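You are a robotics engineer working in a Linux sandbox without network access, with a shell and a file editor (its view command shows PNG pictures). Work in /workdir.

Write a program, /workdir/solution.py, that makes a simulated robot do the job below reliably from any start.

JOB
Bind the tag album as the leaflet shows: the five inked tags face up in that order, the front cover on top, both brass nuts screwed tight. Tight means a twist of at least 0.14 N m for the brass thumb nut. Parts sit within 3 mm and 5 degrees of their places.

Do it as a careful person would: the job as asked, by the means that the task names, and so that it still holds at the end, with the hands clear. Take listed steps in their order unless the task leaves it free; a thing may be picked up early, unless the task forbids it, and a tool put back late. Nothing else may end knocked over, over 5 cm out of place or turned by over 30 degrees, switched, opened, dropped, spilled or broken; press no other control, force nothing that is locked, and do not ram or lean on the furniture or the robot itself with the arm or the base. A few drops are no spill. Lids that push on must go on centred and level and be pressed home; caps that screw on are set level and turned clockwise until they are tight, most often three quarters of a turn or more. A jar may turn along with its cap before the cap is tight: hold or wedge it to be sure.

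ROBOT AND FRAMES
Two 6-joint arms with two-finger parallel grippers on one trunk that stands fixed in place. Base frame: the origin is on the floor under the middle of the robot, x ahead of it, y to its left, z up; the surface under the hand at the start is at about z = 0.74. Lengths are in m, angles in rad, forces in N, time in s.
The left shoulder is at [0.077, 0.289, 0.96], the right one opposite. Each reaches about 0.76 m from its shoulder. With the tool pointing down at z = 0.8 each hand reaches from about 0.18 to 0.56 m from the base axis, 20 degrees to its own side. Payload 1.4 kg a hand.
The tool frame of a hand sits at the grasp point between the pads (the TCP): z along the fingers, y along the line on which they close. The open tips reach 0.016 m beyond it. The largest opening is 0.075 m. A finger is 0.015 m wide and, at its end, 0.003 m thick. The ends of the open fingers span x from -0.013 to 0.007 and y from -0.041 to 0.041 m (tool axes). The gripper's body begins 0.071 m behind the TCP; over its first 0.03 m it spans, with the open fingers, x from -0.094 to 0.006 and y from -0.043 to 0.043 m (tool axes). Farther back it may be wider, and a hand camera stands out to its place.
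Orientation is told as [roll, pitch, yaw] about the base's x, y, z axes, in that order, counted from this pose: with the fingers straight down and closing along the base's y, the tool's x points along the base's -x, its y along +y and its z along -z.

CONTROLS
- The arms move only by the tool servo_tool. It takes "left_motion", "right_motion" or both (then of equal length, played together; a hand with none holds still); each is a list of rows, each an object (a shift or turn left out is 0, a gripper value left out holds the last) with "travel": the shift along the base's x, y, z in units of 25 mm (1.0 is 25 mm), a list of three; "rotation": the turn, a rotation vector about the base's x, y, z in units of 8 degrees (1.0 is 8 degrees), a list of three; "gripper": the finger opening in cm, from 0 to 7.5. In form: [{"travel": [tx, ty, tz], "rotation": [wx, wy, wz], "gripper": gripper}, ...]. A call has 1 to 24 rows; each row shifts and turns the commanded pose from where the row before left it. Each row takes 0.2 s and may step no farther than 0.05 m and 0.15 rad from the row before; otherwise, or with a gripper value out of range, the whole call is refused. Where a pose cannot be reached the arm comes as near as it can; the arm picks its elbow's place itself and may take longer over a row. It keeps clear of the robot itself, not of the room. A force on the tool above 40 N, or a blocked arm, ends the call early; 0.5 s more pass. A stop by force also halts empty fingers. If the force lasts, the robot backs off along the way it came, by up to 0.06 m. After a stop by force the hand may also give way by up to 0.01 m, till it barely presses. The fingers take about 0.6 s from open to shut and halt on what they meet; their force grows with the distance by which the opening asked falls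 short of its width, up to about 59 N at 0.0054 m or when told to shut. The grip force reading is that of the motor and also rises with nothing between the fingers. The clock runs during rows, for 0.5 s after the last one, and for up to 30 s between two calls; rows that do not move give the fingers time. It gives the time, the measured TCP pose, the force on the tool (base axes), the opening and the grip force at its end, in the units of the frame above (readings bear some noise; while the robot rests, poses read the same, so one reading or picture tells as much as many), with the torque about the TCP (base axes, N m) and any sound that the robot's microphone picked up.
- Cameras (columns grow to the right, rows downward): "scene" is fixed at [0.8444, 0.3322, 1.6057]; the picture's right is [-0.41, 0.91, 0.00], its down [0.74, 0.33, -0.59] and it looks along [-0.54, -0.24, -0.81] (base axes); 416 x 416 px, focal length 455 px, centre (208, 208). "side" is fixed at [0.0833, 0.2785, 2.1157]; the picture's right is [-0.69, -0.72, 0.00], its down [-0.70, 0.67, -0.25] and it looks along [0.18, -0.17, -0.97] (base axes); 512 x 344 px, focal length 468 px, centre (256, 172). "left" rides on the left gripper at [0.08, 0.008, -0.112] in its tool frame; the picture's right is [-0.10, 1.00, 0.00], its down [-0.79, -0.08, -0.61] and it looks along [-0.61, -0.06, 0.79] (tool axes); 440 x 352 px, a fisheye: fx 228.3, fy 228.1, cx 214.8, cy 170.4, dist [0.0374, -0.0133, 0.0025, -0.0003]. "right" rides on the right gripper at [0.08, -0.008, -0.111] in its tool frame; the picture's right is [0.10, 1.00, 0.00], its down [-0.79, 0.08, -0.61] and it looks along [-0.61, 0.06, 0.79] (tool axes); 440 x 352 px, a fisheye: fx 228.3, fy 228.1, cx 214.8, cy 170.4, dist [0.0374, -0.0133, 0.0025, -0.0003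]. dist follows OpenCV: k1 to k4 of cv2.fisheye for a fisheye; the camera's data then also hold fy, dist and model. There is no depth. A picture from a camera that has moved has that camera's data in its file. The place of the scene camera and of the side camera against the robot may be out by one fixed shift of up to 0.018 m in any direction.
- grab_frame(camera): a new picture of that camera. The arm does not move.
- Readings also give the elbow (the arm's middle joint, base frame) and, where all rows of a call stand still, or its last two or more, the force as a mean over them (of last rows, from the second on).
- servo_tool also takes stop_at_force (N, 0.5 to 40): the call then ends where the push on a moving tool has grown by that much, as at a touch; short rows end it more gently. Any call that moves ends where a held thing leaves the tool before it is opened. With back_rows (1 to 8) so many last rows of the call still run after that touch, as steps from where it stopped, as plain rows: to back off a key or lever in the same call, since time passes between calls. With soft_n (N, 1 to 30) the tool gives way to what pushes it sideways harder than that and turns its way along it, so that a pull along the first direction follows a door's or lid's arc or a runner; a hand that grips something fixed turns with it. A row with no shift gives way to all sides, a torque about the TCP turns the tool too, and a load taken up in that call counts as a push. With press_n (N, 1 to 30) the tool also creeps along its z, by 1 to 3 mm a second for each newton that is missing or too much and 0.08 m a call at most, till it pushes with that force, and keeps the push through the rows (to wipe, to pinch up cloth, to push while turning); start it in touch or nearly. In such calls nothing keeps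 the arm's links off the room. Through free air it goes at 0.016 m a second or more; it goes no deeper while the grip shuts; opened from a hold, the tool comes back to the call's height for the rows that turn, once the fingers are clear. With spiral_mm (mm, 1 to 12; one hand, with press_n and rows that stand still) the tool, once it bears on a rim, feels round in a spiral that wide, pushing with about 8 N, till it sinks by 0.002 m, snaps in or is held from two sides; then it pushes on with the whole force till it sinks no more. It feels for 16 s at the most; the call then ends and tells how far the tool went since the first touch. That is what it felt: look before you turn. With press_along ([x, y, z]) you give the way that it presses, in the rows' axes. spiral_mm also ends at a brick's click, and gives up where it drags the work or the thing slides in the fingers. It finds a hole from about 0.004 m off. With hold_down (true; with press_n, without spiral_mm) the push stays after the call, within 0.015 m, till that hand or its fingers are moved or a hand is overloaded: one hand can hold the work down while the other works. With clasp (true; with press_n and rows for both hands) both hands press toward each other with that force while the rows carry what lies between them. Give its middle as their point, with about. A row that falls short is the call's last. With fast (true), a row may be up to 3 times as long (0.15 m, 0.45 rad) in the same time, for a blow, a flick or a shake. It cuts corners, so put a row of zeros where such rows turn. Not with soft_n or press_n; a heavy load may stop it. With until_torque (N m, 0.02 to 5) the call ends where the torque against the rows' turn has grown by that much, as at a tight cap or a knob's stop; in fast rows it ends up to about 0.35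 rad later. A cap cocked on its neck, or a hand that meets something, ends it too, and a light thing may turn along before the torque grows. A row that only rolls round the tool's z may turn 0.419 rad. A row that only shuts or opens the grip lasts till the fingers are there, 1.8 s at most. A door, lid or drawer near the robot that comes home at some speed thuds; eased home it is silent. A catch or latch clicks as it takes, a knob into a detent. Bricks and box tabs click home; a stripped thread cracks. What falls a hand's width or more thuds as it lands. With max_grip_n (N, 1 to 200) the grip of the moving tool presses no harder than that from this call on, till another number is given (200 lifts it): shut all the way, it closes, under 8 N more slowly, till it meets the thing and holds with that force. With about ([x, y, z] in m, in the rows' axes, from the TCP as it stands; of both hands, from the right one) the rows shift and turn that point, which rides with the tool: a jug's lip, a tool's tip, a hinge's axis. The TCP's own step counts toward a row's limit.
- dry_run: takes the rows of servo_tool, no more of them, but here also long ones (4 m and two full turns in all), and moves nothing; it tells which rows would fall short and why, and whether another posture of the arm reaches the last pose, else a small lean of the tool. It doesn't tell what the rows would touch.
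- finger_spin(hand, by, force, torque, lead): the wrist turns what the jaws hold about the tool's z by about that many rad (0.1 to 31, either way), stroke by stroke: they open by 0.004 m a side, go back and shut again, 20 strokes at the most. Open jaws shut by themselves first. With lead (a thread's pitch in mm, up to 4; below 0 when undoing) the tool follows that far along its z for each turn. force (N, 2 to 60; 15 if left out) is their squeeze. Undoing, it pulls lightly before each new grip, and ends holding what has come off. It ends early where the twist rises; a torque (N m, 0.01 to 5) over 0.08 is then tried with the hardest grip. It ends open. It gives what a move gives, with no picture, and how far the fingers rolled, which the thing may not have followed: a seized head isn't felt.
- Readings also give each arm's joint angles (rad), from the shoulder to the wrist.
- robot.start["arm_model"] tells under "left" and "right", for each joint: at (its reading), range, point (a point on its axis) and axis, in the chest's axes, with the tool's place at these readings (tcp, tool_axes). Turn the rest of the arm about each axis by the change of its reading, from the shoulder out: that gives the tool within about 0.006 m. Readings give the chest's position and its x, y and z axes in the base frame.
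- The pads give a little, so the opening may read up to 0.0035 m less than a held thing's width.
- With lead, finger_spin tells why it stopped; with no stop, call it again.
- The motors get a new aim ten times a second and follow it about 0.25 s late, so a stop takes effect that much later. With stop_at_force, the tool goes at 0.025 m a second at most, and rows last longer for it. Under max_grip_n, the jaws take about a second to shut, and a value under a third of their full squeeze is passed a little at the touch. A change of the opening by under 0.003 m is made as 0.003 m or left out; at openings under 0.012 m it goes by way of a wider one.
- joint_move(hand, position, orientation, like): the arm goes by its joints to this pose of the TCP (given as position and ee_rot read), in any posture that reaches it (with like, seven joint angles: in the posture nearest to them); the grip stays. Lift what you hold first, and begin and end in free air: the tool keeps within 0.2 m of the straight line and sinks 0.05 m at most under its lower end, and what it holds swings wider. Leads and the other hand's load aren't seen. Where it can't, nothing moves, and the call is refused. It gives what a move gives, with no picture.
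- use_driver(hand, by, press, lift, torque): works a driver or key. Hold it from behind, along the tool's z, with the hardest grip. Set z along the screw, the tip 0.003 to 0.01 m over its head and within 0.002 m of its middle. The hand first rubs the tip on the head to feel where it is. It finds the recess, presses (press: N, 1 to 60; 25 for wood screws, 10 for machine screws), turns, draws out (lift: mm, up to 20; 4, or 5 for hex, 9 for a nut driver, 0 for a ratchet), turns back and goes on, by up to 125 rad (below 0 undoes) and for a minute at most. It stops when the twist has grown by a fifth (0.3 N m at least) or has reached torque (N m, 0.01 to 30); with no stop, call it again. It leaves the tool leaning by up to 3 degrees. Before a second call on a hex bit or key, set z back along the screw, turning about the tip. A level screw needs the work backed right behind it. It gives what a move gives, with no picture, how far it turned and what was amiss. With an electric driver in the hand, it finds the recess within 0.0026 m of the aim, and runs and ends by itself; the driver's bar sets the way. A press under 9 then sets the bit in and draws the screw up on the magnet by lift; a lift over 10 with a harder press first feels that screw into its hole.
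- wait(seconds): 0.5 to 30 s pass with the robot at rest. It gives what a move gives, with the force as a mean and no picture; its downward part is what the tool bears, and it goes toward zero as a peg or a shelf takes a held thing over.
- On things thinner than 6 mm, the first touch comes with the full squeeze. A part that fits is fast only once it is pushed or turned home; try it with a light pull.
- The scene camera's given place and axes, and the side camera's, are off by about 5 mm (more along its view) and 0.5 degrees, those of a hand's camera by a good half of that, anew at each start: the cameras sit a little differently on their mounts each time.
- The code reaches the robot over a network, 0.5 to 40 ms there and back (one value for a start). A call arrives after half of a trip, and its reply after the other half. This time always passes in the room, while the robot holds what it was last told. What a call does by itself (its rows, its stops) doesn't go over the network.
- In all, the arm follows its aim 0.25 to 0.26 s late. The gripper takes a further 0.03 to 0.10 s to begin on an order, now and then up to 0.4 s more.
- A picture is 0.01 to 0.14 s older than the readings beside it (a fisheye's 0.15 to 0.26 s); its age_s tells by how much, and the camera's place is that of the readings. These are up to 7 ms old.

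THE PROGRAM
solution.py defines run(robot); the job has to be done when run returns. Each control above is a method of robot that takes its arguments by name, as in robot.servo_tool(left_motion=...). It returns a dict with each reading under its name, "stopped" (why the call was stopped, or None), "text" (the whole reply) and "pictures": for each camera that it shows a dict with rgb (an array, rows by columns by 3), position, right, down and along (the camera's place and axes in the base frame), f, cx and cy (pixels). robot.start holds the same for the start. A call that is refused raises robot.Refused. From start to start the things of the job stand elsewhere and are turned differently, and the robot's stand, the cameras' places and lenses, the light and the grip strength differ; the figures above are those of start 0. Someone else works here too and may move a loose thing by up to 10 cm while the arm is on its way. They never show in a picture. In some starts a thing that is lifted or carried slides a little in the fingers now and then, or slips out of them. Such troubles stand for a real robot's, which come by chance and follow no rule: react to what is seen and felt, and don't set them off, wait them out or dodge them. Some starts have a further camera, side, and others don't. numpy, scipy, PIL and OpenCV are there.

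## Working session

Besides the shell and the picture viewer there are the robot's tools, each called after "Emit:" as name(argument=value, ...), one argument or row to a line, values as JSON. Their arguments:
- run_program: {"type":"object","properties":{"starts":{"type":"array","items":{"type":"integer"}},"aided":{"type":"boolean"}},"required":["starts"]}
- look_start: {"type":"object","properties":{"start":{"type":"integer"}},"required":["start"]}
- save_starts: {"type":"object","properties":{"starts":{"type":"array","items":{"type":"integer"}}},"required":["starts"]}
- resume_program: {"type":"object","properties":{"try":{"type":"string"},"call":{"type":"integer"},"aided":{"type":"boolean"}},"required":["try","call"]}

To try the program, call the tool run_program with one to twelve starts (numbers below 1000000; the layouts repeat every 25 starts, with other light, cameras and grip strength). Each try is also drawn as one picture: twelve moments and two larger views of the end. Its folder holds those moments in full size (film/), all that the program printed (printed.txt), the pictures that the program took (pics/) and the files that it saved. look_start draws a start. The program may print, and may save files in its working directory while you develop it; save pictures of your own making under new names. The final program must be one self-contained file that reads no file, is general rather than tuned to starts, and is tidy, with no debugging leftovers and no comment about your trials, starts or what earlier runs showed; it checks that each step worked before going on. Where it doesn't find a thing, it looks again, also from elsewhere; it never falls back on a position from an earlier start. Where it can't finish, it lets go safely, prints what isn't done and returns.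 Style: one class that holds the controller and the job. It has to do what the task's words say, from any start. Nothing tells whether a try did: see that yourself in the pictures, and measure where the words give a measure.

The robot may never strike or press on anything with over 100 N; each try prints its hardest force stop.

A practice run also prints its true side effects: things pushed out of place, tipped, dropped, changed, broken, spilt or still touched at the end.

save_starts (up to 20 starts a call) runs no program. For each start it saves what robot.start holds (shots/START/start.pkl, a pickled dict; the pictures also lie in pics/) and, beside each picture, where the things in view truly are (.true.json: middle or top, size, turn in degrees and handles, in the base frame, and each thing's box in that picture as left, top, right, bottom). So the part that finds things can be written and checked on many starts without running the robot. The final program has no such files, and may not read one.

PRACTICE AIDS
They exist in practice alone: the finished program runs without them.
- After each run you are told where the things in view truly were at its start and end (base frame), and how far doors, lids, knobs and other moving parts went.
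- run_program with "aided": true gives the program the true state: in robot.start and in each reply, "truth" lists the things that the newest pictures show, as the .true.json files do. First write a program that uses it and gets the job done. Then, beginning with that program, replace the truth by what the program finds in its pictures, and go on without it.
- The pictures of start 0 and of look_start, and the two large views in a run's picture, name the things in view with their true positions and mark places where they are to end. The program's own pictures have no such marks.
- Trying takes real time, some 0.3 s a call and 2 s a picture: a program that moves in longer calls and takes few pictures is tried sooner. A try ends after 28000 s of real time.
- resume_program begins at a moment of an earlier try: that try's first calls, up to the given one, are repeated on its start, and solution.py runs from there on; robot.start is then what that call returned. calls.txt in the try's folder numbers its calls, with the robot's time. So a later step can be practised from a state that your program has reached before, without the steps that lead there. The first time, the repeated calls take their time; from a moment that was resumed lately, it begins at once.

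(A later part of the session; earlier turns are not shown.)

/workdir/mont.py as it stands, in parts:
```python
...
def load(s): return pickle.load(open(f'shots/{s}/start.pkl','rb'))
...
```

```bash
cd /workdir && cat src/40_job.py
```

```text
    # ------------------------------------------------------------------ taking and placing

    def watch(self, name):
        """Looks, and makes sure that a part is still about where it was."""
        before = self.place(name)
        view = self.look(name)
        if name not in self.places or np.linalg.norm(gap(before, self.place(name)) * [1, 1, 1, 0, 0, 0.1]) > 0.03:
            raise RuntimeError(f"the {name} is not where it was")
        return view

    def approach(self, name, goal, heights, grip=None):
        """Goes over a pose, which may change with what is seen of a part, and comes down towards it in steps."""
        start, end = self.tool(), raised(goal(), heights[0])
        legs = int(np.linalg.norm(end[:3, 3] - start[:3, 3]) / 0.13)
        for share in np.arange(1, legs + 1) / (legs + 1):
            halt = shifted(start, gap(start, end) * share)
            if self.solve(halt) is not None:
                self.move(halt)
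                self.watch(name)
        for height in heights:
            self.move(raised(goal(), height), grip=grip)
            self.watch(name)

    def settle(self, name, goal, weights, tries):
        """Looks and corrects until the weighted miss from the goal is under one, or a little more in the end."""
        start = self.tool()
        for attempt in range(tries):
            self.watch(name)
            if np.linalg.norm(gap(start, goal())[:3]) > 0.03:
                break
            miss = np.linalg.norm(weights @ gap(self.tool(), goal()))
            self.say("settle", attempt, round(miss, 2), gap(self.tool(), goal()) * 1000)  #D
            if miss < 1 + 0.07 * attempt:
                return
            self.nudge(goal(), weights)
        raise RuntimeError(f"the hand does not come to rest at the {name}")

    def take(self, name, grip, opening, sizes, force, widths, lift):
        """Takes a part with the tool at a pose in its frame; sizes say how exactly, widths what the fingers should read."""
        def goal():
            return self.place(name) @ grip

        self.approach(name, goal, (0.06, 0.02), opening)
        self.move(goal(), 0.03)
        self.settle(name, goal, tolerances(flat(0, 0, 0, yaw_of(goal())), *sizes), 12)
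        width = self.set_grip(0.0, force)
        self.say("grip", name, width, self.read("gripper_force"))  #D
        if not widths[0] < width < widths[1]:
            raise RuntimeError(f"the fingers missed the {name}")
        self.origin = SimpleNamespace(name=name, angles=self.arm.angles, opening=opening)
        self.put(name, self.in_tool(name), [0.002, 0.002, 0, 0, 0, 0] + 0.2 * SHAPES[name].slide * (name not in NUTS), ARM)
        self.look()
        self.rise(lift)
        met = self.look().edges[name]
        if len(met) >= 8 and met.mean() < 0.4:
            raise RuntimeError(f"the {name} did not come up with the fingers")

    def release(self, opening):
        name = self.held()
        self.lay(name, self.place(name), 0.003)
        self.set_grip(opening)

    def put_back(self):
        """Returns what the hand holds to where it was taken."""
        for height in (0.04, 0.001):
            self.move(raised(self.tool(self.origin.angles), height), 0.06)
        self.release(self.origin.opening)
        self.forget(self.origin.name)
        self.rise(0.05)

    # ------------------------------------------------------------------ onto the posts

    def posts_for(self, name):
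        return POSTS if name in LEAVES else POSTS[[NUTS.index(name)]]

    def holes(self, name):
        """The lower ends of a part's holes, in its own frame."""
        return np.c_[POSTS, [-SHAPES[name].thickness] * 2] if name in LEAVES else np.array([[0, 0, -NUT_HEIGHT]])

    def heights(self, name):
        """How far the held part's holes are above the posts' tops."""
        return apply(inv(self.place(BACK)) @ self.place(name), self.holes(name))[:, 2] - (POST_HEIGHT - CHAMFER)

    def feel(self, name):
        """Looks after a move in touch, in which the held part and the album may both have shifted."""
        self.doubt(name, 0.12 * SHAPES[name].slide, keep=True)
        self.doubt(BACK, [0.001, 0.001, 0, 0, 0, 0.015], keep=True)
        self.look(trusting=True)

    def aim(self, name, seat):
        """Brings the held part to where a short swing down takes it to the seat, a pose on the album's back."""
        def goal():
            return self.place(BACK) @ seat @ inv(self.places[name])

        shoulder = self.jacobian()[:, 1] / self.jacobian()[2, 1]
        rows = [*np.eye(6)[3:] / [[0.04], [0.04], [0.2]]]
        for hole in apply(self.place(BACK) @ seat, self.holes(name)):
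            motion = np.c_[np.eye(3), np.cross(np.eye(3), hole - goal()[:3, 3]).T]
            slope = motion @ shoulder
            rows += [*(motion[:2] - np.outer(slope[:2] / slope[2], motion[2])) / 0.0008, motion[2] / 0.003]
        self.move(shifted(goal(), shoulder * 0.006), 0.03)
        self.settle(BACK, lambda: shifted(goal(), shoulder * 0.006), np.array(rows), 20)

    def lower(self, name, entry, depth):
        """Lowers the held part, pushing harder where it sticks.

        It swings down until its holes are past the posts' tops by entry, and then goes straight on to depth.
        """
        in_hand, stalls = apply(self.places[name], self.holes(name)), 0
        for attempt in range(12):
            before = self.heights(name)
            slide = np.linalg.norm(apply(self.places[name], self.holes(name)) - in_hand, axis=1).max()
            self.say("lower", attempt, (np.c_[apply(inv(self.place(BACK)) @ self.place(name), self.holes(name))[:, :2] - self.posts_for(name), before] * 1000).ravel(), round(slide * 1000, 1), stalls, self.read("wrist_force"))  #D
            entered = before.max() < -entry
            if entered and before.min() < 0.002 - depth or stalls > 3 or slide > 0.004 and not entered:
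                return
            if entered:
                self.move(raised(self.tool(), -min(before.min() + depth, 0.01)), 0.015, press=0.2 + 1.5 * stalls)
            else:
                self.swing(-before.max() - 0.005, 0.01, press=0.2 + 1.5 * stalls)
            self.feel(name)
            stalls = stalls + 1 if self.heights(name).max() > before.max() - 0.0015 else 0

    def leaf_goes_on(self, name):
        depth = POST_HEIGHT - self.stack_height() - 0.006
        self.lower(name, 0.0035, depth)
        return self.heights(name).max() < -min(depth - 0.003, 0.008)

    def nut_goes_on(self, name):
        """Sets the held nut on its post; in doubt a light pull tells, as the album comes up with a nut that is on."""
        self.lower(name, 0.0016, 0.003)
        before = self.heights(name)[0]
        if before < -0.0016:
            return True
        self.swing(0.006, 0.01)
        self.doubt(ARM, ARM_DOUBT / 6, keep=True)
        rise = self.read_pose(self.arm.hand)[2, 3]  #D
        self.feel(name)
        self.say("pull", round(before * 1000, 1), self.heights(name) * 1000)  #D
        if self.heights(name)[0] > before + 0.0015:
            return False
        self.swing(-0.008, 0.01, press=1.0)
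        return True

    def slip_on(self, name, seat, goes_on):
        """Puts the held part over the posts; after a miss it aims a little to one side or another.

        seat is its pose on the album's back as its holes meet the posts' tops.
        """
        self.doubt(BACK, [0.002, 0.002, 0, 0, 0, 0.02], keep=True)
        self.approach(BACK, lambda: self.place(BACK) @ seat @ inv(self.places[name]), (0.04, 0.016))
        for dx, dy in ((0, 0), (0, 0), (0.0012, 0), (-0.0012, 0), (0, 0.0012), (0, -0.0012)):
            self.aim(name, flat(dx, dy) @ seat)
            if goes_on(name):
                return
            self.rise(0.012 - min(self.heights(name).min(), 0))
        self.rise(0.03)
        self.put_back()
        raise RuntimeError(f"the {name} does not go onto the posts")

    # ------------------------------------------------------------------ the album's place

    def work_spot(self):
        """A pose between the boards' near ends where both hands reach the album and one can turn its nuts."""
        for name in BOARDS.values():
            self.hand_for(name)
        left, right = (apply(self.whereabouts(name), np.c_[SHAPES[name].outline, np.zeros(4)]) for name in BOARDS.values())
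        x = np.clip(min(left[:, 0].min(), right[:, 0].min()) + 0.005, 0.36, 0.42)
        low, high = right[:, 1].max() + 0.08, left[:, 1].min() - 0.08

        def strain(y):
            near, far = sorted(self.distance(hand, POSTS[1] + [x, y]) for hand in SIDES)
            return max(near, far - 0.075, 0.455) + 0.1 * abs(y + 0.03)

        return flat(x, min(np.linspace(low, high, 15), key=strain), SHAPES[BACK].level)

    def album_ready(self):
        miss = gap(self.whereabouts(BACK), self.work_spot())
        return np.linalg.norm(miss[:2] + [0.01, 0]) < 0.04 and (abs(miss[5]) < 0.3 or COVER in self.stack)

    def arrange(self):
        """Brings the album to the work spot if it is not there."""
        for _ in range(4):
            hand = self.hand_for(BACK)
            if self.album_ready():
                return
            self.use(hand)
            self.locate(BACK)
            self.shift_album(self.work_spot())
        raise RuntimeError("the album does not get to the work spot")

    def shift_album(self, spot):
        """Carries the album by a post to a spot, and turns it as far towards the spot's yaw as the wrist allows."""
        here = self.place(BACK)
        height = max(self.stack_height() + 0.0085, POST_HEIGHT - 0.009)
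        for share, lean, roll, post in product((1, 0.7, 0.4, 0), (0.15, 0.3, 0.45, 0.6),
                                               sorted(np.linspace(-1.8, 1.8, 13), key=abs), POSTS):
            point = apply(here, [*post, height])
            grip = inv(here) @ grip_pose(point, self.heading(point) + roll, lean)
            there = flat(*spot[:3, 3], yaw_of(here) + share * wrap(yaw_of(spot) - yaw_of(here)))
            if self.reaches(here @ grip, there @ grip):
                break
        else:
            raise RuntimeError("the album is out of reach")
        self.say("shift", share, lean, roll, post)  #D
        lift = 0.006 if self.stack else 0.035
        self.take(BACK, grip, 0.04, (0.002, 0.004, 0.002, 0.04, 0.06, 0.2), 200, (0.001, 0.021), lift)
        self.move(raised(there, lift) @ inv(self.places[BACK]), 0.08)
        self.look()
        for _ in range(2):
            self.move(there @ inv(self.places[BACK]), 0.03)
            self.look()
        there = flat(*self.place(BACK)[:2, 3], SHAPES[BACK].level, yaw_of(self.place(BACK)))
        self.release(0.04)
        self.lay(BACK, there, 0.003)
        self.doubt(ARM, ARM_DOUBT / 5, keep=True)
        self.look(BACK)
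        self.rise(0.05)
        self.look(BACK)

    # ------------------------------------------------------------------ leaves and nuts

    def fetch(self, name, take):
        """Gets a part into the nearer hand, with the album ready and found by that hand."""
        if not self.held():
            self.arrange()
            self.use(self.hand_for(name))
            apart = np.linalg.norm(gap(self.whereabouts(name), self.whereabouts(BACK))[:2])
            if BACK not in self.places and (apart > 0.08 or name in NUTS):
                self.locate(BACK)
            self.locate(name)
            take(name)
        if BACK not in self.places:
            self.locate(BACK)

    def take_leaf(self, name):
        shape, place = SHAPES[name], self.place(name)
        sides = apply(place, [(0, side * (shape.width / 2 + 0.002), -shape.thickness) for side in (-1, 1)])
        depth = shape.thickness + np.clip(min(side[2] - self.floor(side) for side in sides) / 2, 0.001, 0.004)
        on_album = raised(self.whereabouts(BACK), POST_HEIGHT)
        for shift, lean in product((0, -0.015, -0.03), (0.35, 0.45, 0.25, 0.55, 0.15)):
            grip = grip_pose(np.array([shift, 0, -depth]), 0, lean, TIP)
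            if self.reaches(place @ grip, on_album @ grip):
                self.say("leaf grip", shift, lean, round(depth, 4))  #D
                return self.take(name, grip, 0.072, (0.005, 0.002, 0.0015, 0.025, 0.04, 0.04), LEAF_GRIP,
                                 (shape.width - 0.004, shape.width + 0.003), 0.04)
        raise RuntimeError(f"the {name} is out of reach")

    def covers_album(self, name):
        """Whether a leaf that has left the fingers lies on the album and hides what was on top."""
        album = self.whereabouts(BACK)
        self.locate(name)
        place = self.place(name)
        if album is None or np.linalg.norm(gap(album, place) * [1, 1, 0, 0, 0, 0.1]) > 0.04:
            return False
        view = self.look()
        chart = self.chart(view, SHAPES[BACK].level + self.stack_height(), SHAPES[[BACK, *self.stack][-1]].colour)
        beyond = (np.abs(apply(inv(place), np.dstack([GRID, GRID[..., :1] * 0 + place[2, 3]]))[..., :2])
                  - SHAPES[name].outline.max(0)).max(2)
        self.say("covers", ((chart > 0) & (beyond > 0.006) & (beyond < 0.03)).sum())  #D
        return ((chart > 0) & (beyond > 0.006) & (beyond < 0.03)).sum() < 60

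    def lies_flat(self, name):
        """Looks whether the leaf last put on lies flat and square on the album."""
        self.doubt(name, [0.0015, 0.0015, 0.004, 0.08, 0.04, 0.03])
        self.look()
        self.get_clear()
        view = self.look()
        if name not in self.places or view.edges[name].mean() < 0.55:
            raise RuntimeError(f"the {name} is not on the album")
        miss = gap(flat(0, 0, self.stack_height()), self.places[name])
        self.say("seated", name, round(view.edges[name].mean(), 2), miss * 1000)  #D
        return (np.abs(miss) < [0.003, 0.003, 0.004, 0.09, 0.06, 0.07]).all()

    def press_down(self):
        """Pushes a leaf that hangs on the posts down with the shut fingertips between them."""
        def goal():
            spot = apply(self.place(BACK), [*POSTS.mean(0), self.stack_height()])
            return grip_pose(spot, yaw_of(self.place(BACK)), 0.35, TIP)

        self.approach(BACK, goal, (0.06, 0.035), 0.0)
        self.move(goal(), 0.02, press=1.0)
        self.rise(0.04)
        self.set_grip(0.07)

    def add_leaf(self, name):
        if self.held() or self.origin.name != name or not self.covers_album(name):
            self.fetch(name, self.take_leaf)
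            self.slip_on(name, flat(0, 0, POST_HEIGHT - CHAMFER + SHAPES[name].thickness), self.leaf_goes_on)
            self.release(0.07)
        self.lay(BACK, flat(*self.place(name)[:2, 3], SHAPES[BACK].level, yaw_of(self.place(name))), 0.002)
        self.stack.append(name)
        try:
            self.load_album()
            if not self.lies_flat(name):
                self.press_down()
                self.load_album()
                if not self.lies_flat(name):
                    raise RuntimeError(f"the {name} does not lie flat on the album")
        except RuntimeError:
            self.stack.pop()
            self.forget(BACK)
            raise
        self.load_album()

    def take_nut(self, name):
        """Takes a nut so that the hand can also hold it over its post."""
        place = self.place(name)
        post = apply(self.place(BACK), [*POSTS[NUTS.index(name)], POST_HEIGHT + NUT_HEIGHT])
        self.lay(name, flat(*place[:3, 3], self.heading(place[:3, 3])), 0.003)
        for lean in (0.25, 0.35, 0.45, 0.55, 0.62, 0.15):
            grip = grip_pose(np.array([0, 0, -0.004]), 0, lean)
            if self.reaches(self.place(name) @ grip, flat(*post, self.heading(post)) @ grip):
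                self.say("nut grip", lean)  #D
                return self.take(name, grip, 0.038, (0.0015, 0.003, 0.0015, 0.03, 0.05, 0.2), 25, (0.0175, 0.021), 0.04)
        raise RuntimeError(f"the {name} is out of reach")

    def add_nut(self, name):
        self.fetch(name, self.take_nut)
        top = [*POSTS[NUTS.index(name)], POST_HEIGHT - CHAMFER + NUT_HEIGHT]
        yaw = self.heading(apply(self.place(BACK), top)) - yaw_of(self.place(BACK))
        self.slip_on(name, flat(*top, yaw), self.nut_goes_on)
        self.release(0.045)
        self.turned[name] = 0.0
        self.load_album()
        self.check_nut(name, self.look())

    def check_nut(self, name, view):
        """Makes sure that a nut is on its post."""
        met = view.edges.get(name, np.zeros(0))
        self.say("nut seen", len(met), met.mean() if len(met) else 0, self.places.get(name, np.eye(4))[:3, 3] * 1000)  #D
        if met.sum() < 8 and self.turned[name] < 6:
            del self.turned[name]
            self.forget(name)
            raise RuntimeError(f"the {name} is not on its post")

    def at_nut(self, name, roll):
        """Tool pose with the pads round a nut on its post and the fingertips just clear of the cover."""
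        point = apply(self.place(BACK), [*self.places[name][:2, 3], self.stack_height() + 0.0095])
        return grip_pose(point, self.heading(point) + roll, STROKE_LEAN)

    def grip_nut(self, name):
        def goal():
            return self.at_nut(name, STROKE)

        if np.linalg.norm(apply(self.tool(), PAD) - apply(goal(), PAD)) > 0.012:
            self.get_clear()
            self.approach(BACK, goal, (0.05, 0.025), 0.045)
            self.move(goal(), 0.03)
        else:
            self.move(goal())
        self.settle(BACK, goal, tolerances(flat(0, 0, 0, yaw_of(goal())), 0.0015, 0.002, 0.0015, 0.035, 0.05, 0.1), 12)
        width = self.set_grip(0.0)
        self.say("grip", name, width, self.read("gripper_force"))  #D
        if not 0.0175 < width < 0.021:
            raise RuntimeError(f"the fingers missed the {name}")

    def stroke(self, name):
        """Turns the gripped nut clockwise, bearing down so that the album stays; True once it is tight."""
        twists, first = self.twists[name], len(self.twists[name])
        centre, start, album = apply(self.at_nut(name, 0), PAD), self.turned[name], yaw_of(self.place(BACK))
        seat = 2 * np.pi * (POST_HEIGHT - NUT_SOCKET - self.stack_height()) / PITCH
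        x, y = POSTS[NUTS.index(name)]
        roll, along = STROKE, 0.0
        while roll > 0.1 - STROKE and along < 0.25:
            extra = np.array(twists[-3:]) - np.median(twists) if len(twists) > 3 else np.zeros(1)
            rising, near = extra.mean() > 0.045 or extra[-1] > 0.09, self.turned[name] > seat - 4
            roll -= min(0.2 if rising else 0.5 if near else 1.6, roll + STROKE)
            self.move(grip_pose(centre, self.heading(centre) + roll, STROKE_LEAN), press=self.press)
            lever = self.tool()[:3, 3] - apply(self.tool(), PAD)
            twists.append(self.read("moment")[2] + np.cross(lever, self.read("wrist_force"))[2])
            self.turned[name] = start + STROKE - roll - along
            if self.read("width") < 0.0172:
                raise RuntimeError(f"the {name} slipped in the fingers")
            self.doubt(BACK, [0.002, 0.002, 0, 0, 0, 0], keep=True)
            self.spread[SLOTS[BACK], SLOTS[BACK]] += 0.1 ** 2 * np.outer(*[[y, -x, 0, 0, 0, 1]] * 2)
            self.look(BACK)
            if BACK not in self.places:
                raise RuntimeError(f"the album turned with the {name}")
            along = wrap(album - yaw_of(self.place(BACK)))
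            self.turned[name] = start + STROKE - roll - along
            self.say("turn", round(self.turned[name], 2), round(twists[-1], 3), round(np.median(twists), 3), "along", round(along, 2), self.read("wrist_force"), self.read("width"))  #D
            if near and len(twists) >= first + 3 and np.mean(twists[-3:]) > np.median(twists) + 0.13:
                return True
        if along >= 0.25:
            self.press = min(self.press + 2, 20)
        return False

    def screw(self, name):
        """Gives a nut one stroke, having first put it on its post if it is not there."""
        if name not in self.turned:
            self.add_nut(name)
        self.arrange()
        post = apply(self.whereabouts(BACK), [*POSTS[NUTS.index(name)], 0])
        if self.distance(self.arm.hand, post) > 0.475:
            self.use(self.nearest(post))
        if BACK not in self.places:
            self.locate(BACK)
        self.grip_nut(name)
        self.felt[name] += self.stroke(name)
        self.follow(np.array([self.arm.angles]))
        self.set_grip(0.045)
        self.doubt(BACK, [0.002, 0.002, 0, 0, 0, 0.04], keep=True)
        self.load_album()
        self.check_nut(name, self.watch(BACK))

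    # ------------------------------------------------------------------ the whole job

    def back_off(self, keep_hold):
        """Gets the hand into free air after a mishap."""
        name = self.held()
        if name and self.read("width") < (0.0008 if name == BACK else 0.7 * SHAPES[name].width):
            self.forget(name)
        if not self.held():
            self.set_grip(min(0.075, max(0.045, self.read("width") + 0.02)))
        self.get_clear()
        if self.arm.jolted:
            self.restart_command()
        if self.held() == BACK or self.held() and not keep_hold:
            self.put_back()
        if not self.held():
            self.forget_all()
            self.arm.offset = self.arm.usual_offset

    def persist(self, step, *arguments):
        """Does a step, and after a mishap takes it up again from what is then seen; tells whether it got done."""
        for attempt in range(10):
            try:
                if attempt:
                    self.back_off(keep_hold=attempt % 3)
                step(*arguments)
                self.arm.usual_offset = self.arm.offset
                return True
            except (RuntimeError, self.robot.Refused) as mishap:
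                print(f"Mishap: {mishap}.")
                self.say("MISHAP", mishap)  #D
        return False

    def steps(self):
        yield self.use, "left"
        yield from ((self.survey, hand) for hand in ("right", "left"))
        yield from ((self.add_leaf, name) for name in LEAVES)
        yield from ((self.screw, name) for name, _ in product(NUTS, range(30)) if self.felt[name] < 2)

    def run(self):
        if not all(self.persist(*step) for step in self.steps()):
            self.persist(self.back_off, False)
        self.persist(self.park)
        undone = [name for name in LEAVES if name not in self.stack] + [name for name in NUTS if self.felt[name] < 2]
        print("Not done: " + ", ".join(undone) + "." if undone else "The album is bound and both nuts are tight.")
```

```bash
cd /workdir && cat exp19.py && python - <<'E'
import pickle,re
d=pickle.load(open('runs/027_start48/dry.pkl','rb'))
print(len(d))
print(d[0][5][:900])
for h,z,y,yaw,lean,t in d[:400]:
    m=re.search(r'fall short[^\n]*',t)
    print(h,z,y,yaw,lean,(m.group(0)[:160] if m else t[:100]))
    if d.index((h,z,y,yaw,lean,t))>12: break
E
```

```text
def run(robot):
    b=AlbumBinder(robot); out=[]
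    for hand,sg in (('left',1),):
        b.arm=b.arms[hand]
        for z,y,(yaw,lean) in product((.765,.80,.86,.93),(-.1,0,.08,.16,.24,.33,.42),((0,.15),(0,.35),(0,.55),(-.7,.3),(.7,.15),(1.4,.15),(-2.3,.15))):
            cur=b.arm.command; rows=[]
            for x in np.arange(.37,.145,-.01):
                g=pose((x,y*sg,z),tool_axes(yaw*sg,lean)); st=gap(cur,g); cur=g
                rows.append(dict(travel=(st[:3]/.025).tolist(),rotation=(st[3:]/np.radians(8)).tolist()))
            r=robot.dry_run(**{hand+'_motion':rows}); out.append((hand,z,y,yaw,lean,r['text']))
    print(out[1][-1][:900]); print([k for k in r if k!='text'])
    _pickle.dump(out,open('dry.pkl','wb'))
196
left hand would fall short: row 1, 2, 3, 4, 5, 6, 7, 8, 9, 10, 11, 12, 13, 14, 15, 16, 17, 18, 19, 20, 21, 22, 23 (row 1: the arm would meet the other arm; short by 0.172 m and 0.087 rad; no clear posture reaches the last pose from here)
left 0.765 -0.1 0 0.15 fall short: row 1, 2, 3, 4, 5, 6, 7, 8, 9, 10, 11, 12, 13, 14, 15, 16, 17, 18, 19, 20, 21, 22, 23 (row 1: the arm would meet the other arm; short by 0.172 m and
left 0.765 -0.1 0 0.35 fall short: row 1, 2, 3, 4, 5, 6, 7, 8, 9, 10, 11, 12, 13, 14, 15, 16, 17, 18, 19, 20, 21, 22, 23 (row 1: the arm would meet the other arm; short by 0.181 m and
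left 0.765 -0.1 0 0.55 fall short: row 1, 2, 3, 4, 5, 6, 7, 8, 9, 10, 11, 12, 13, 14, 15, 16, 17, 18, 19, 20, 21, 22, 23 (row 1: the arm would meet the other arm; short by 0.18 m and 
left 0.765 -0.1 -0.7 0.3 fall short: row 1, 2, 3, 4, 5, 6, 7, 8, 9, 10, 11, 12, 13, 14, 15, 16, 17, 18, 19, 20, 21, 22, 23 (row 1: the arm would meet the other arm; short by 0.18 m and 
left 0.765 -0.1 0.7 0.15 fall short: row 1, 2, 3, 4, 5, 6, 7, 8, 9, 10, 11, 12, 13, 14, 15, 16, 17, 18, 19, 20, 21, 22, 23 (row 1: the arm would meet the other arm; short by 0.163 m and
left 0.765 -0.1 1.4 0.15 fall short: row 1, 2, 3, 4, 5, 6, 7, 8, 9, 10, 11, 12, 13, 14, 15, 16, 17, 18, 19, 20, 21, 22, 23 (row 1: the arm would meet the other arm; short by 0.156 m and
left 0.765 -0.1 -2.3 0.15 fall short: row 1, 2, 3, 4, 5, 6, 7, 8, 9, 10, 11, 12, 13, 14, 15, 16, 17, 18, 19, 20, 21, 22, 23 (row 1: the arm would meet the other arm; short by 0.199 m and
left 0.765 0 0 0.15 fall short: row 11, 12, 13, 14, 15, 16, 17, 18, 19, 20, 21, 22, 23 (row 11: the arm would meet the other arm; short by 0.013 m and 0.0 rad; no clear posture rea
left 0.765 0 0 0.35 fall short: row 6, 7, 8, 9, 10, 11, 12, 13, 14, 15, 16, 17, 18, 19, 20, 21, 22, 23 (row 6: the arm would meet the other arm; short by 0.006 m and 0.0 rad; no cl
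left 0.765 0 0 0.55 fall short: row 3, 4, 5, 6, 7, 8, 9, 10, 11, 12, 13, 14, 15, 16, 17, 18, 19, 20, 21, 22, 23 (row 3: the arm would meet the other arm; short by 0.009 m and 0.0 r
left 0.765 0 -0.7 0.3 fall short: row 8, 9, 10, 11, 12, 13, 14, 15, 16, 17, 18, 19, 20, 21, 22, 23 (row 8: the arm would meet the other arm; short by 0.01 m and 0.0 rad; no clear pos
left 0.765 0 0.7 0.15 fall short: row 13, 14, 15, 16, 17, 18, 19, 20, 21, 22, 23 (row 13: the arm would meet the other arm; short by 0.01 m and 0.0 rad; no clear posture reaches the 
left 0.765 0 1.4 0.15 fall short: row 1, 2, 3, 4, 5, 6, 7, 8, 9, 10, 11, 12, 13, 14, 15, 16, 17, 18, 19, 20, 21, 22, 23 (row 1: joint 6 at its end (1 is at the shoulder); short by 0.
left 0.765 0 -2.3 0.15 fall short: row 1, 2, 3, 4, 5, 6, 7, 8, 9, 10, 11, 12, 13, 14, 15, 16, 17, 18, 19, 20, 21, 22, 23 (row 1: the arm would meet the other arm; short by 0.117 m and
```

```bash
cd /workdir && cat mk.py && cat full.py && cat devlog.py | head -80
```

```text
"""mk.py exp.py [run call]: builds solution.py for a practice run, optionally with the state at a grab_frame call embedded; mk.py final: the tidy program"""
import sys,glob,pickle,zlib,base64,numpy as np
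from dv import *
src=''.join(open(f).read() for f in sorted(glob.glob('src/*.py')))
if sys.argv[1]=='final':
    open('solution.py','w').write(''.join(l for l in src.splitlines(True) if not l.rstrip().endswith('#D'))+'\ndef run(robot):\n    AlbumBinder(robot).run()\n'); sys.exit()
src+=open('devlog.py').read()
if len(sys.argv)>2:
    L=pickle.load(open(glob.glob(f'runs/{sys.argv[2]}/log.pkl')[0],'rb')); i=int(sys.argv[3]); m=dict(L[i][3]); m.pop('edges')
    st=dict(L[0][2]); st['pictures']={k:{a:b for a,b in p.items() if a!='rgb'} for k,p in st['pictures'].items()}
    reading=[r for n,k,r,_ in L[:i+1] if 'left_position' in r][-1]; reading={k:v for k,v in reading.items() if k!='pictures'}
    src+='BLOB=%r\n'%base64.b64encode(zlib.compress(pickle.dumps((st,m,reading))))
open('solution.py','w').write(src+open(sys.argv[1]).read())

def run(robot):
    guarded(robot,lambda p:Dev(p).run())

import pickle as _pickle, time as _time, traceback as _tb
class _Proxy:
    def __init__(s, robot):
        s._r = robot; s.start = robot.start; s.Refused = robot.Refused; s.log = [('start', {}, robot.start, None)]; s.tag = None; s.notes=[]
    def __getattr__(s, name):
        f = getattr(s._r, name)
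        def call(**k):
            r = f(**k)
            if 'pictures' in r and name!='grab_frame': r['pictures']={}
            s.log.append((name, k, r, s.tag))
            if r.get('stopped') or 'reach' in r['text']: s.notes.append('%d ! %s %s %s'%(len(s.log) - 1, name, r.get('stopped'), [l for l in r['text'].split('\n') if 'reach' in l]))
            return r
        return call
    def save(s):
        for e in s.log:
            for p in e[2].get('pictures',{}).values():
                if isinstance(p.get('rgb'),np.ndarray) and e[0]!='start': p['jpg']=cv2.imencode('.jpg',p.pop('rgb'),[cv2.IMWRITE_JPEG_QUALITY,96,cv2.IMWRITE_JPEG_SAMPLING_FACTOR,cv2.IMWRITE_JPEG_SAMPLING_FACTOR_444])[1]
        _pickle.dump(s.log, open('log.pkl', 'wb')); open('notes.txt','w').write('\n'.join(s.notes)+'\n')
np.set_printoptions(precision=1, suppress=True, linewidth=200, legacy='1.25')
_NAMES={'album back':BACK,'album front cover':COVER,'album tag board':'left board','album cover board':'right board',**{c+' album tag':c+' tag' for c in('blue','green','yellow','orange','pink')}}
_STATE=('places','carriers','hints','spread','origin','stack','turned','twists','felt','press')
class Dev(AlbumBinder):
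    def say(s,*a): s.robot.notes.append('%d %.0fs %s '%(len(s.robot.log)-1,s.reading['time_s'],s.arm.hand[0])+' '.join(str(x) for x in a))
    def look(s,*a,**k):
        v=AlbumBinder.look(s,*a,**k); s.snap(v); return v
    def persist(s,step,*a):
        s.say('==',step.__name__,*a); return AlbumBinder.persist(s,step,*a)
    def snap(s,v):
        import copy
        s.robot.log[-1]=s.robot.log[-1][:3]+(dict(state=copy.deepcopy({k:getattr(s,k) for k in _STATE}),opening=v.opening,hand=s.arm.hand,
            arms={h:copy.deepcopy({k:x for k,x in vars(a).items() if k not in('known','axes','points','rest','limits','zero')}) for h,a in s.arms.items()},
            edges={n:(v.strips[n][:,[1,-2]].astype(np.float16),m) for n,m in v.edges.items() if len(m) and len(m)==len(v.strips[n])}),)
def resume(p,blob):
    import base64,zlib
    st,m,reading=_pickle.loads(zlib.decompress(base64.b64decode(blob)))
    p.start=st; p.log[0]=('start',{},st,None); b=Dev(p); b.reading=reading
    b.__dict__.update(m['state'])
    for h,d in m['arms'].items(): b.arms[h].__dict__.update(d)
    b.arm=b.arms[m['hand']]
    return b
def guarded(robot,job):
    p=_Proxy(robot); t=_time.process_time()
    try: job(p)
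    except Exception: _tb.print_exc()
    finally: p.save(); print('calls',len(p.log),'pictures',sum(e[0]=='grab_frame' for e in p.log),'cpu %.0f'%(_time.process_time()-t))
```

```bash
cd /workdir && cat > k2.py <<'E'
import pickle,re,sys
d=pickle.load(open(sys.argv[1],'rb'))
tab={}
for h,z,y,yaw,lean,t in d:
    m=re.search(r'\(row (\d+): ([^;]*);',t)
    if m:
        why=m.group(2); c='B' if 'body' in why else 'O' if 'other' in why else 'J'+why[6] if 'joint' in why else '?'
        s='%.2f%s'%(0.38-0.01*int(m.group(1)),c)
    else: s='ok'
    tab.setdefault((h,z,y),[]).append(s)
print(sorted({(a[3],a[4]) for a in d},key=[(a[3],a[4]) for a in d].index))
for k,v in tab.items(): print(k,' '.join('%7s'%x for x in v))
E
python k2.py runs/027_start48/dry.pkl; cat kin.py | head -60
```

```text
[(0, 0.15), (0, 0.35), (0, 0.55), (-0.7, 0.3), (0.7, 0.15), (1.4, 0.15), (-2.3, 0.15)]
('left', 0.765, -0.1)   0.37O   0.37O   0.37O   0.37O   0.37O   0.37O   0.37O
('left', 0.765, 0)   0.27O   0.32O   0.35O   0.30O   0.25O  0.37J6   0.37O
('left', 0.765, 0.08)   0.26B   0.29B   0.31B   0.26B   0.25B  0.31J6   0.26B
('left', 0.765, 0.16)   0.26B   0.29B   0.31B   0.26B   0.25B   0.22B   0.26B
('left', 0.765, 0.24)   0.26B   0.29B   0.31B   0.26B   0.25B   0.22B   0.26B
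('left', 0.765, 0.33)   0.26B   0.29B   0.31B   0.26B   0.25B   0.22B  0.37J6
('left', 0.765, 0.42)   0.26B   0.29B   0.31B   0.22B   0.25B   0.22B  0.37J6
('left', 0.8, -0.1)   0.37O   0.37O   0.37O   0.37O   0.37O   0.37O   0.37O
('left', 0.8, 0)   0.32O   0.37O   0.37O   0.37O   0.30O  0.37J6   0.37O
('left', 0.8, 0.08)   0.17B   0.18B   0.31B   0.21B   0.21B  0.31J6   0.25B
('left', 0.8, 0.16)   0.17B   0.18B   0.31B   0.21B   0.21B   0.22B   0.25B
('left', 0.8, 0.24)   0.19B   0.23B   0.31B   0.21B   0.21B   0.22B   0.25B
('left', 0.8, 0.33)   0.20B   0.23B   0.31B   0.21B   0.21B   0.22B  0.37J6
('left', 0.8, 0.42)   0.17B   0.18B   0.31B   0.21B   0.17B   0.22B  0.37J6
('left', 0.86, -0.1)   0.37O   0.37O   0.37O   0.37O   0.37O   0.37O   0.37O
('left', 0.86, 0)   0.37O   0.37O   0.37O   0.37O   0.36O  0.37J6   0.37O
('left', 0.86, 0.08)   0.16B   0.16B   0.16B   0.19B   0.19B  0.31J6   0.20B
('left', 0.86, 0.16)   0.16B   0.16B   0.16B   0.20B   0.19B  0.20J6   0.20B
('left', 0.86, 0.24)   0.22B   0.24B   0.24B   0.21B   0.19B   0.20B   0.20B
('left', 0.86, 0.33)   0.23B   0.25B   0.25B   0.19B   0.21B   0.20B  0.37J6
('left', 0.86, 0.42)   0.16B   0.16B   0.16B   0.19B   0.19B   0.20B  0.37J6
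('left', 0.93, -0.1)   0.37O   0.37O   0.37O   0.37O   0.37O   0.37O   0.37O
('left', 0.93, 0)   0.37O   0.37O      ok   0.37O   0.37O  0.37J6   0.37O
('left', 0.93, 0.08)      ok      ok      ok      ok      ok  0.31J6      ok
('left', 0.93, 0.16)      ok      ok      ok      ok      ok  0.20J6      ok
('left', 0.93, 0.24)      ok      ok   0.25B   0.19B   0.16B   0.16B   0.16B
('left', 0.93, 0.33)   0.19B   0.22B   0.25B   0.17B   0.17B   0.17B  0.37J6
('left', 0.93, 0.42)      ok      ok      ok      ok      ok      ok  0.37J6
import numpy as np
from scipy.spatial.transform import Rotation as Rot
R0=np.diag([-1.,1,-1])
J=[0,1,3,4,5,6]
def rotv(v):
    a=np.linalg.norm(v)
    if a<1e-12: return np.eye(3)
    k=v/a; K=np.array([[0,-k[2],k[1]],[k[2],0,-k[0]],[-k[1],k[0],0]])
    return np.eye(3)+np.sin(a)*K+(1-np.cos(a))*K@K
def logr(R): return Rot.from_matrix(R).as_rotvec()
def rpy(r): return Rot.from_euler('xyz',r).as_matrix()@R0
class Arm:
    def __init__(s,start,h):
        m=start['arm_model'][h]
        s.at=np.array(m['at'])[J]; s.rng=np.array(m['range'])[J]
        s.pt=np.array(m['point'])[J]+[0,0,0.96]; s.ax=np.array(m['axis'])[J]; s.ax/=np.linalg.norm(s.ax,axis=1)[:,None]
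        s.tcp=np.array(m['tcp'])+[0,0,0.96]
        u,_,vt=np.linalg.svd(np.array(m['tool_axes']).T); s.R=u@vt
    def fk(s,q,jac=False):
        R=np.eye(3); t=np.zeros(3); A=[];P=[]
        for i in range(6):
            A.append(R@s.ax[i]); P.append(R@s.pt[i]+t)
            Ri=rotv(s.ax[i]*(q[i]-s.at[i])); t=t+R@(s.pt[i]-Ri@s.pt[i]); R=R@Ri
        p=R@s.tcp+t
        if not jac: return p,R@s.R
        A=np.array(A);P=np.array(P)
        return p,R@s.R,np.vstack([np.cross(A,p-P).T,A.T])
    def ik(s,p,R,q0=None,n=60):
        q=(s.at if q0 is None else q0).copy()
        for _ in range(n):
            p1,R1,Jm=s.fk(q,True)
            e=np.r_[p-p1,logr(R@R1.T)]
            if np.abs(e).max()<1e-7: break
            dq=np.linalg.solve(Jm.T@Jm+1e-6*np.eye(6),Jm.T@e)
            q=q+dq/max(1,np.abs(dq).max()/0.3)
        return q,np.abs(e).max()
```

```bash
cd /workdir && python - <<'E'
import json,glob,numpy as np
np.set_printoptions(precision=3,suppress=True,linewidth=200)
rows={}
for s in range(60):
    fs=glob.glob(f'shots/{s}/pics/*scene*.true.json')
    if not fs: continue
    t=json.load(open(fs[0]))
    if s==0: print(json.dumps(t)[:1200])
E
python - <<'E'
import pickle
L=pickle.load(open('/workdir/layouts.pkl','rb'))
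print(type(L),len(L)); k=list(L)[0] if isinstance(L,dict) else 0
print(L[k])
E
cat o1.py; cat n1.py
```

```text
{"time_s": 0.0, "things": [{"name": "album back", "centre": [0.459, -0.012, 0.755], "size": [0.058, 0.114, 0.031], "yaw": 113.0, "tilt": 0, "foot_top_z": [0.74, 0.771], "box": [120, 230, 153, 278]}, {"name": "blue album tag", "centre": [0.346, 0.252, 0.757], "size": [0.054, 0.108, 0.002], "yaw": -86.0, "tilt": 0, "foot_top_z": [0.756, 0.758], "box": [253, 228, 290, 277]}, {"name": "green album tag", "centre": [0.483, 0.263, 0.757], "size": [0.054, 0.108, 0.002], "yaw": -86.0, "tilt": 0, "foot_top_z": [0.756, 0.758], "box": [232, 282, 273, 339]}, {"name": "yellow album tag", "centre": [0.352, 0.167, 0.757], "size": [0.054, 0.108, 0.002], "yaw": -86.0, "tilt": 0, "foot_top_z": [0.756, 0.758], "box": [214, 217, 252, 264]}, {"name": "orange album tag", "centre": [0.339, 0.338, 0.757], "size": [0.054, 0.108, 0.002], "yaw": -86.0, "tilt": 0, "foot_top_z": [0.756, 0.758], "box": [294, 240, 329, 290]}, {"name": "pink album tag", "centre": [0.363, -0.149, 0.757], "size": [0.054, 0.108, 0.002], "yaw": -101.0, "tilt": 0, "foot_top_z": [0.756, 0.758], "box": [83, 176, 130, 216]}, {"name": "album front cover", "centre": [0.347, -0.234, 0.758], "size": [0.058, 0.114, 0.005], "yaw": -101.0, "tilt
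<class 'dict'> 25
{'album back': array([[-0.92050485,  0.39073113,  0.        ,  0.459     ],
       [-0.39073113, -0.92050485,  0.        , -0.012     ],
       [ 0.        ,  0.        ,  1.        ,  0.7458    ],
       [ 0.        ,  0.        ,  0.        ,  1.        ]]), 'blue tag': array([[ 0.99756405, -0.06975647,  0.        ,  0.346     ],
       [ 0.06975647,  0.99756405,  0.        ,  0.252     ],
       [ 0.        ,  0.        ,  1.        ,  0.7584    ],
       [ 0.        ,  0.        ,  0.        ,  1.        ]]), 'green tag': array([[ 0.99756405, -0.06975647,  0.        ,  0.483     ],
       [ 0.06975647,  0.99756405,  0.        ,  0.263     ],
       [ 0.        ,  0.        ,  1.        ,  0.7584    ],
       [ 0.        ,  0.        ,  0.        ,  1.        ]]), 'yellow tag': array([[ 0.99756405, -0.06975647,  0.        ,  0.352     ],
       [ 0.06975647,  0.99756405,  0.        ,  0.167     ],
       [ 0.        ,  0.        ,  1.        ,  0.7584    ],
       [ 0.        ,  0.        ,  0.        ,  1.        ]]), 'orange tag': array([[ 0.99756405, -0.06975647,  0.        ,  0.339     ],
       [ 0.06975647,  0.99756405,  0.        ,  0.338     ],
       [ 0.        ,  0.        ,  1.        ,  0.7584    ],
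       [ 0.        ,  0.        ,  0.        ,  1.        ]]), 'pink tag': array([[ 0.98162718,  0.190809  ,  0.        ,  0.363     ],
       [-0.190809  ,  0.98162718,  0.        , -0.149     ],
       [ 0.        ,  0.        ,  1.        ,  0.7584    ],
       [ 0.        ,  0.        ,  0.        ,  1.        ]]), 'front cover': array([[ 0.98162718,  0.190809  ,  0.        ,  0.347     ],
       [-0.190809  ,  0.98162718,  0.        , -0.234     ],
       [ 0.        ,  0.        ,  1.        ,  0.7608    ],
       [ 0.        ,  0.        ,  0.        ,  1.        ]]), 'first nut': array([[-0.5      ,  0.8660254,  0.       ,  0.49     ],
       [-0.8660254, -0.5      ,  0.       , -0.189    ],
       [ 0.       ,  0.       ,  1.       ,  0.76     ],
       [ 0.       ,  0.       ,  0.       ,  1.       ]]), 'second nut': array([[-0.98162718, -0.190809  ,  0.        ,  0.458     ],
       [ 0.190809  , -0.98162718,  0.        , -0.246     ],
       [ 0.        ,  0.        ,  1.        ,  0.76      ],
       [ 0.        ,  0.        ,  0.        ,  1.        ]]), 'left board': array([[ 0.99756405, -0.06975647,  0.        ,  0.407     ],
       [ 0.06975647,  0.99756405,  0.        ,  0.257     ],
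       [ 0.        ,  0.        ,  1.        ,  0.748     ],
       [ 0.        ,  0.        ,  0.        ,  1.        ]]), 'right board': array([[ 0.98162718,  0.190809  ,  0.        ,  0.407     ],
       [-0.190809  ,  0.98162718,  0.        , -0.246     ],
       [ 0.        ,  0.        ,  1.        ,  0.748     ],
       [ 0.        ,  0.        ,  0.        ,  1.        ]])}
from vw import *
import collections
for run in sorted(sum((glob.glob('runs/%s*'%a) for a in sys.argv[1:]),[])):
    L=pickle.load(open(run+'/log.pkl','rb')); k=0
    for i,(n,a,r,m) in enumerate(L):
        if n=='servo_tool' and ('out of reach' in r['text'] or r['stopped']):
            h='left' if 'left_motion' in a else 'right'; k+=1
            prev=[x[2] for x in L[:i] if 'left_position' in x[2]][-1]
            tgt=np.array(prev[h+'_position'])+sum(np.array(x['travel']) for x in a[h+'_motion'])*.025
            if k<=3: print(run[5:],i,h,np.round(prev[h+'_position'],2),'->',tgt.round(2),'at',np.round(r[h+'_position'],2),np.round(r[h+'_ee_rot'],2),r['stopped'],[l[:150] for l in r['text'].split('\n') if 'reach' in l])
from vw import *
S=build()
exec(open('t4.py').read().split('R=[]')[0].split('S=build()')[1])
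import re
for run in sorted(sum((glob.glob('runs/%s*'%a) for a in sys.argv[1:]),[])):
    run=run[5:]; L=load_log(run); cur=''; nut=False
    for l in open(f'runs/{run}/notes.txt'):
        w=l.split()
        if 'nut grip' in l: nut=True; print(run,l.strip())
        if not nut: continue
        i=int(w[0])
        if ' lower ' in l:
            v=re.search(r'\[(.*?)\]',l).group(1).split()
            if w[4]=='0':
                if cur: print(cur)
                b,_,m=restore(S,L,i); n=b.held(); T,B=truth(L[i],n,b.place(n)[:3,3]),truth(L[i],S.BACK)
                d=((S.inv(b.place(S.BACK))@b.place(n))[:3,3]-(S.inv(B)@T)[:3,3])*1000 if T is not None and B is not None else None
                cur='   %d err%s tilt%s'%(i,np.round(d,1) if d is not None else '',[t['tilt'] for t in L[i][2]['truth'] if 'nut' in t['name']])
            cur+=' | '+v[2]+(' (%s %s)'%tuple(v[:2]) if w[4]=='1' else '')
        elif ' pull ' in l:
            z=[x[2][m['hand']+'_position'][2] for x in L[i-3:i+1] if 'left_position' in x[2]]
            cur+=' PULL '+' '.join(w[4:])+' dz%.1f'%((z[-1]-z[0])*1000)
        elif 'nut seen' in l or 'MISHAP' in l: print(cur,'=>',' '.join(w[3:])[:60]); cur=''; nut='MISHAP' in l
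```

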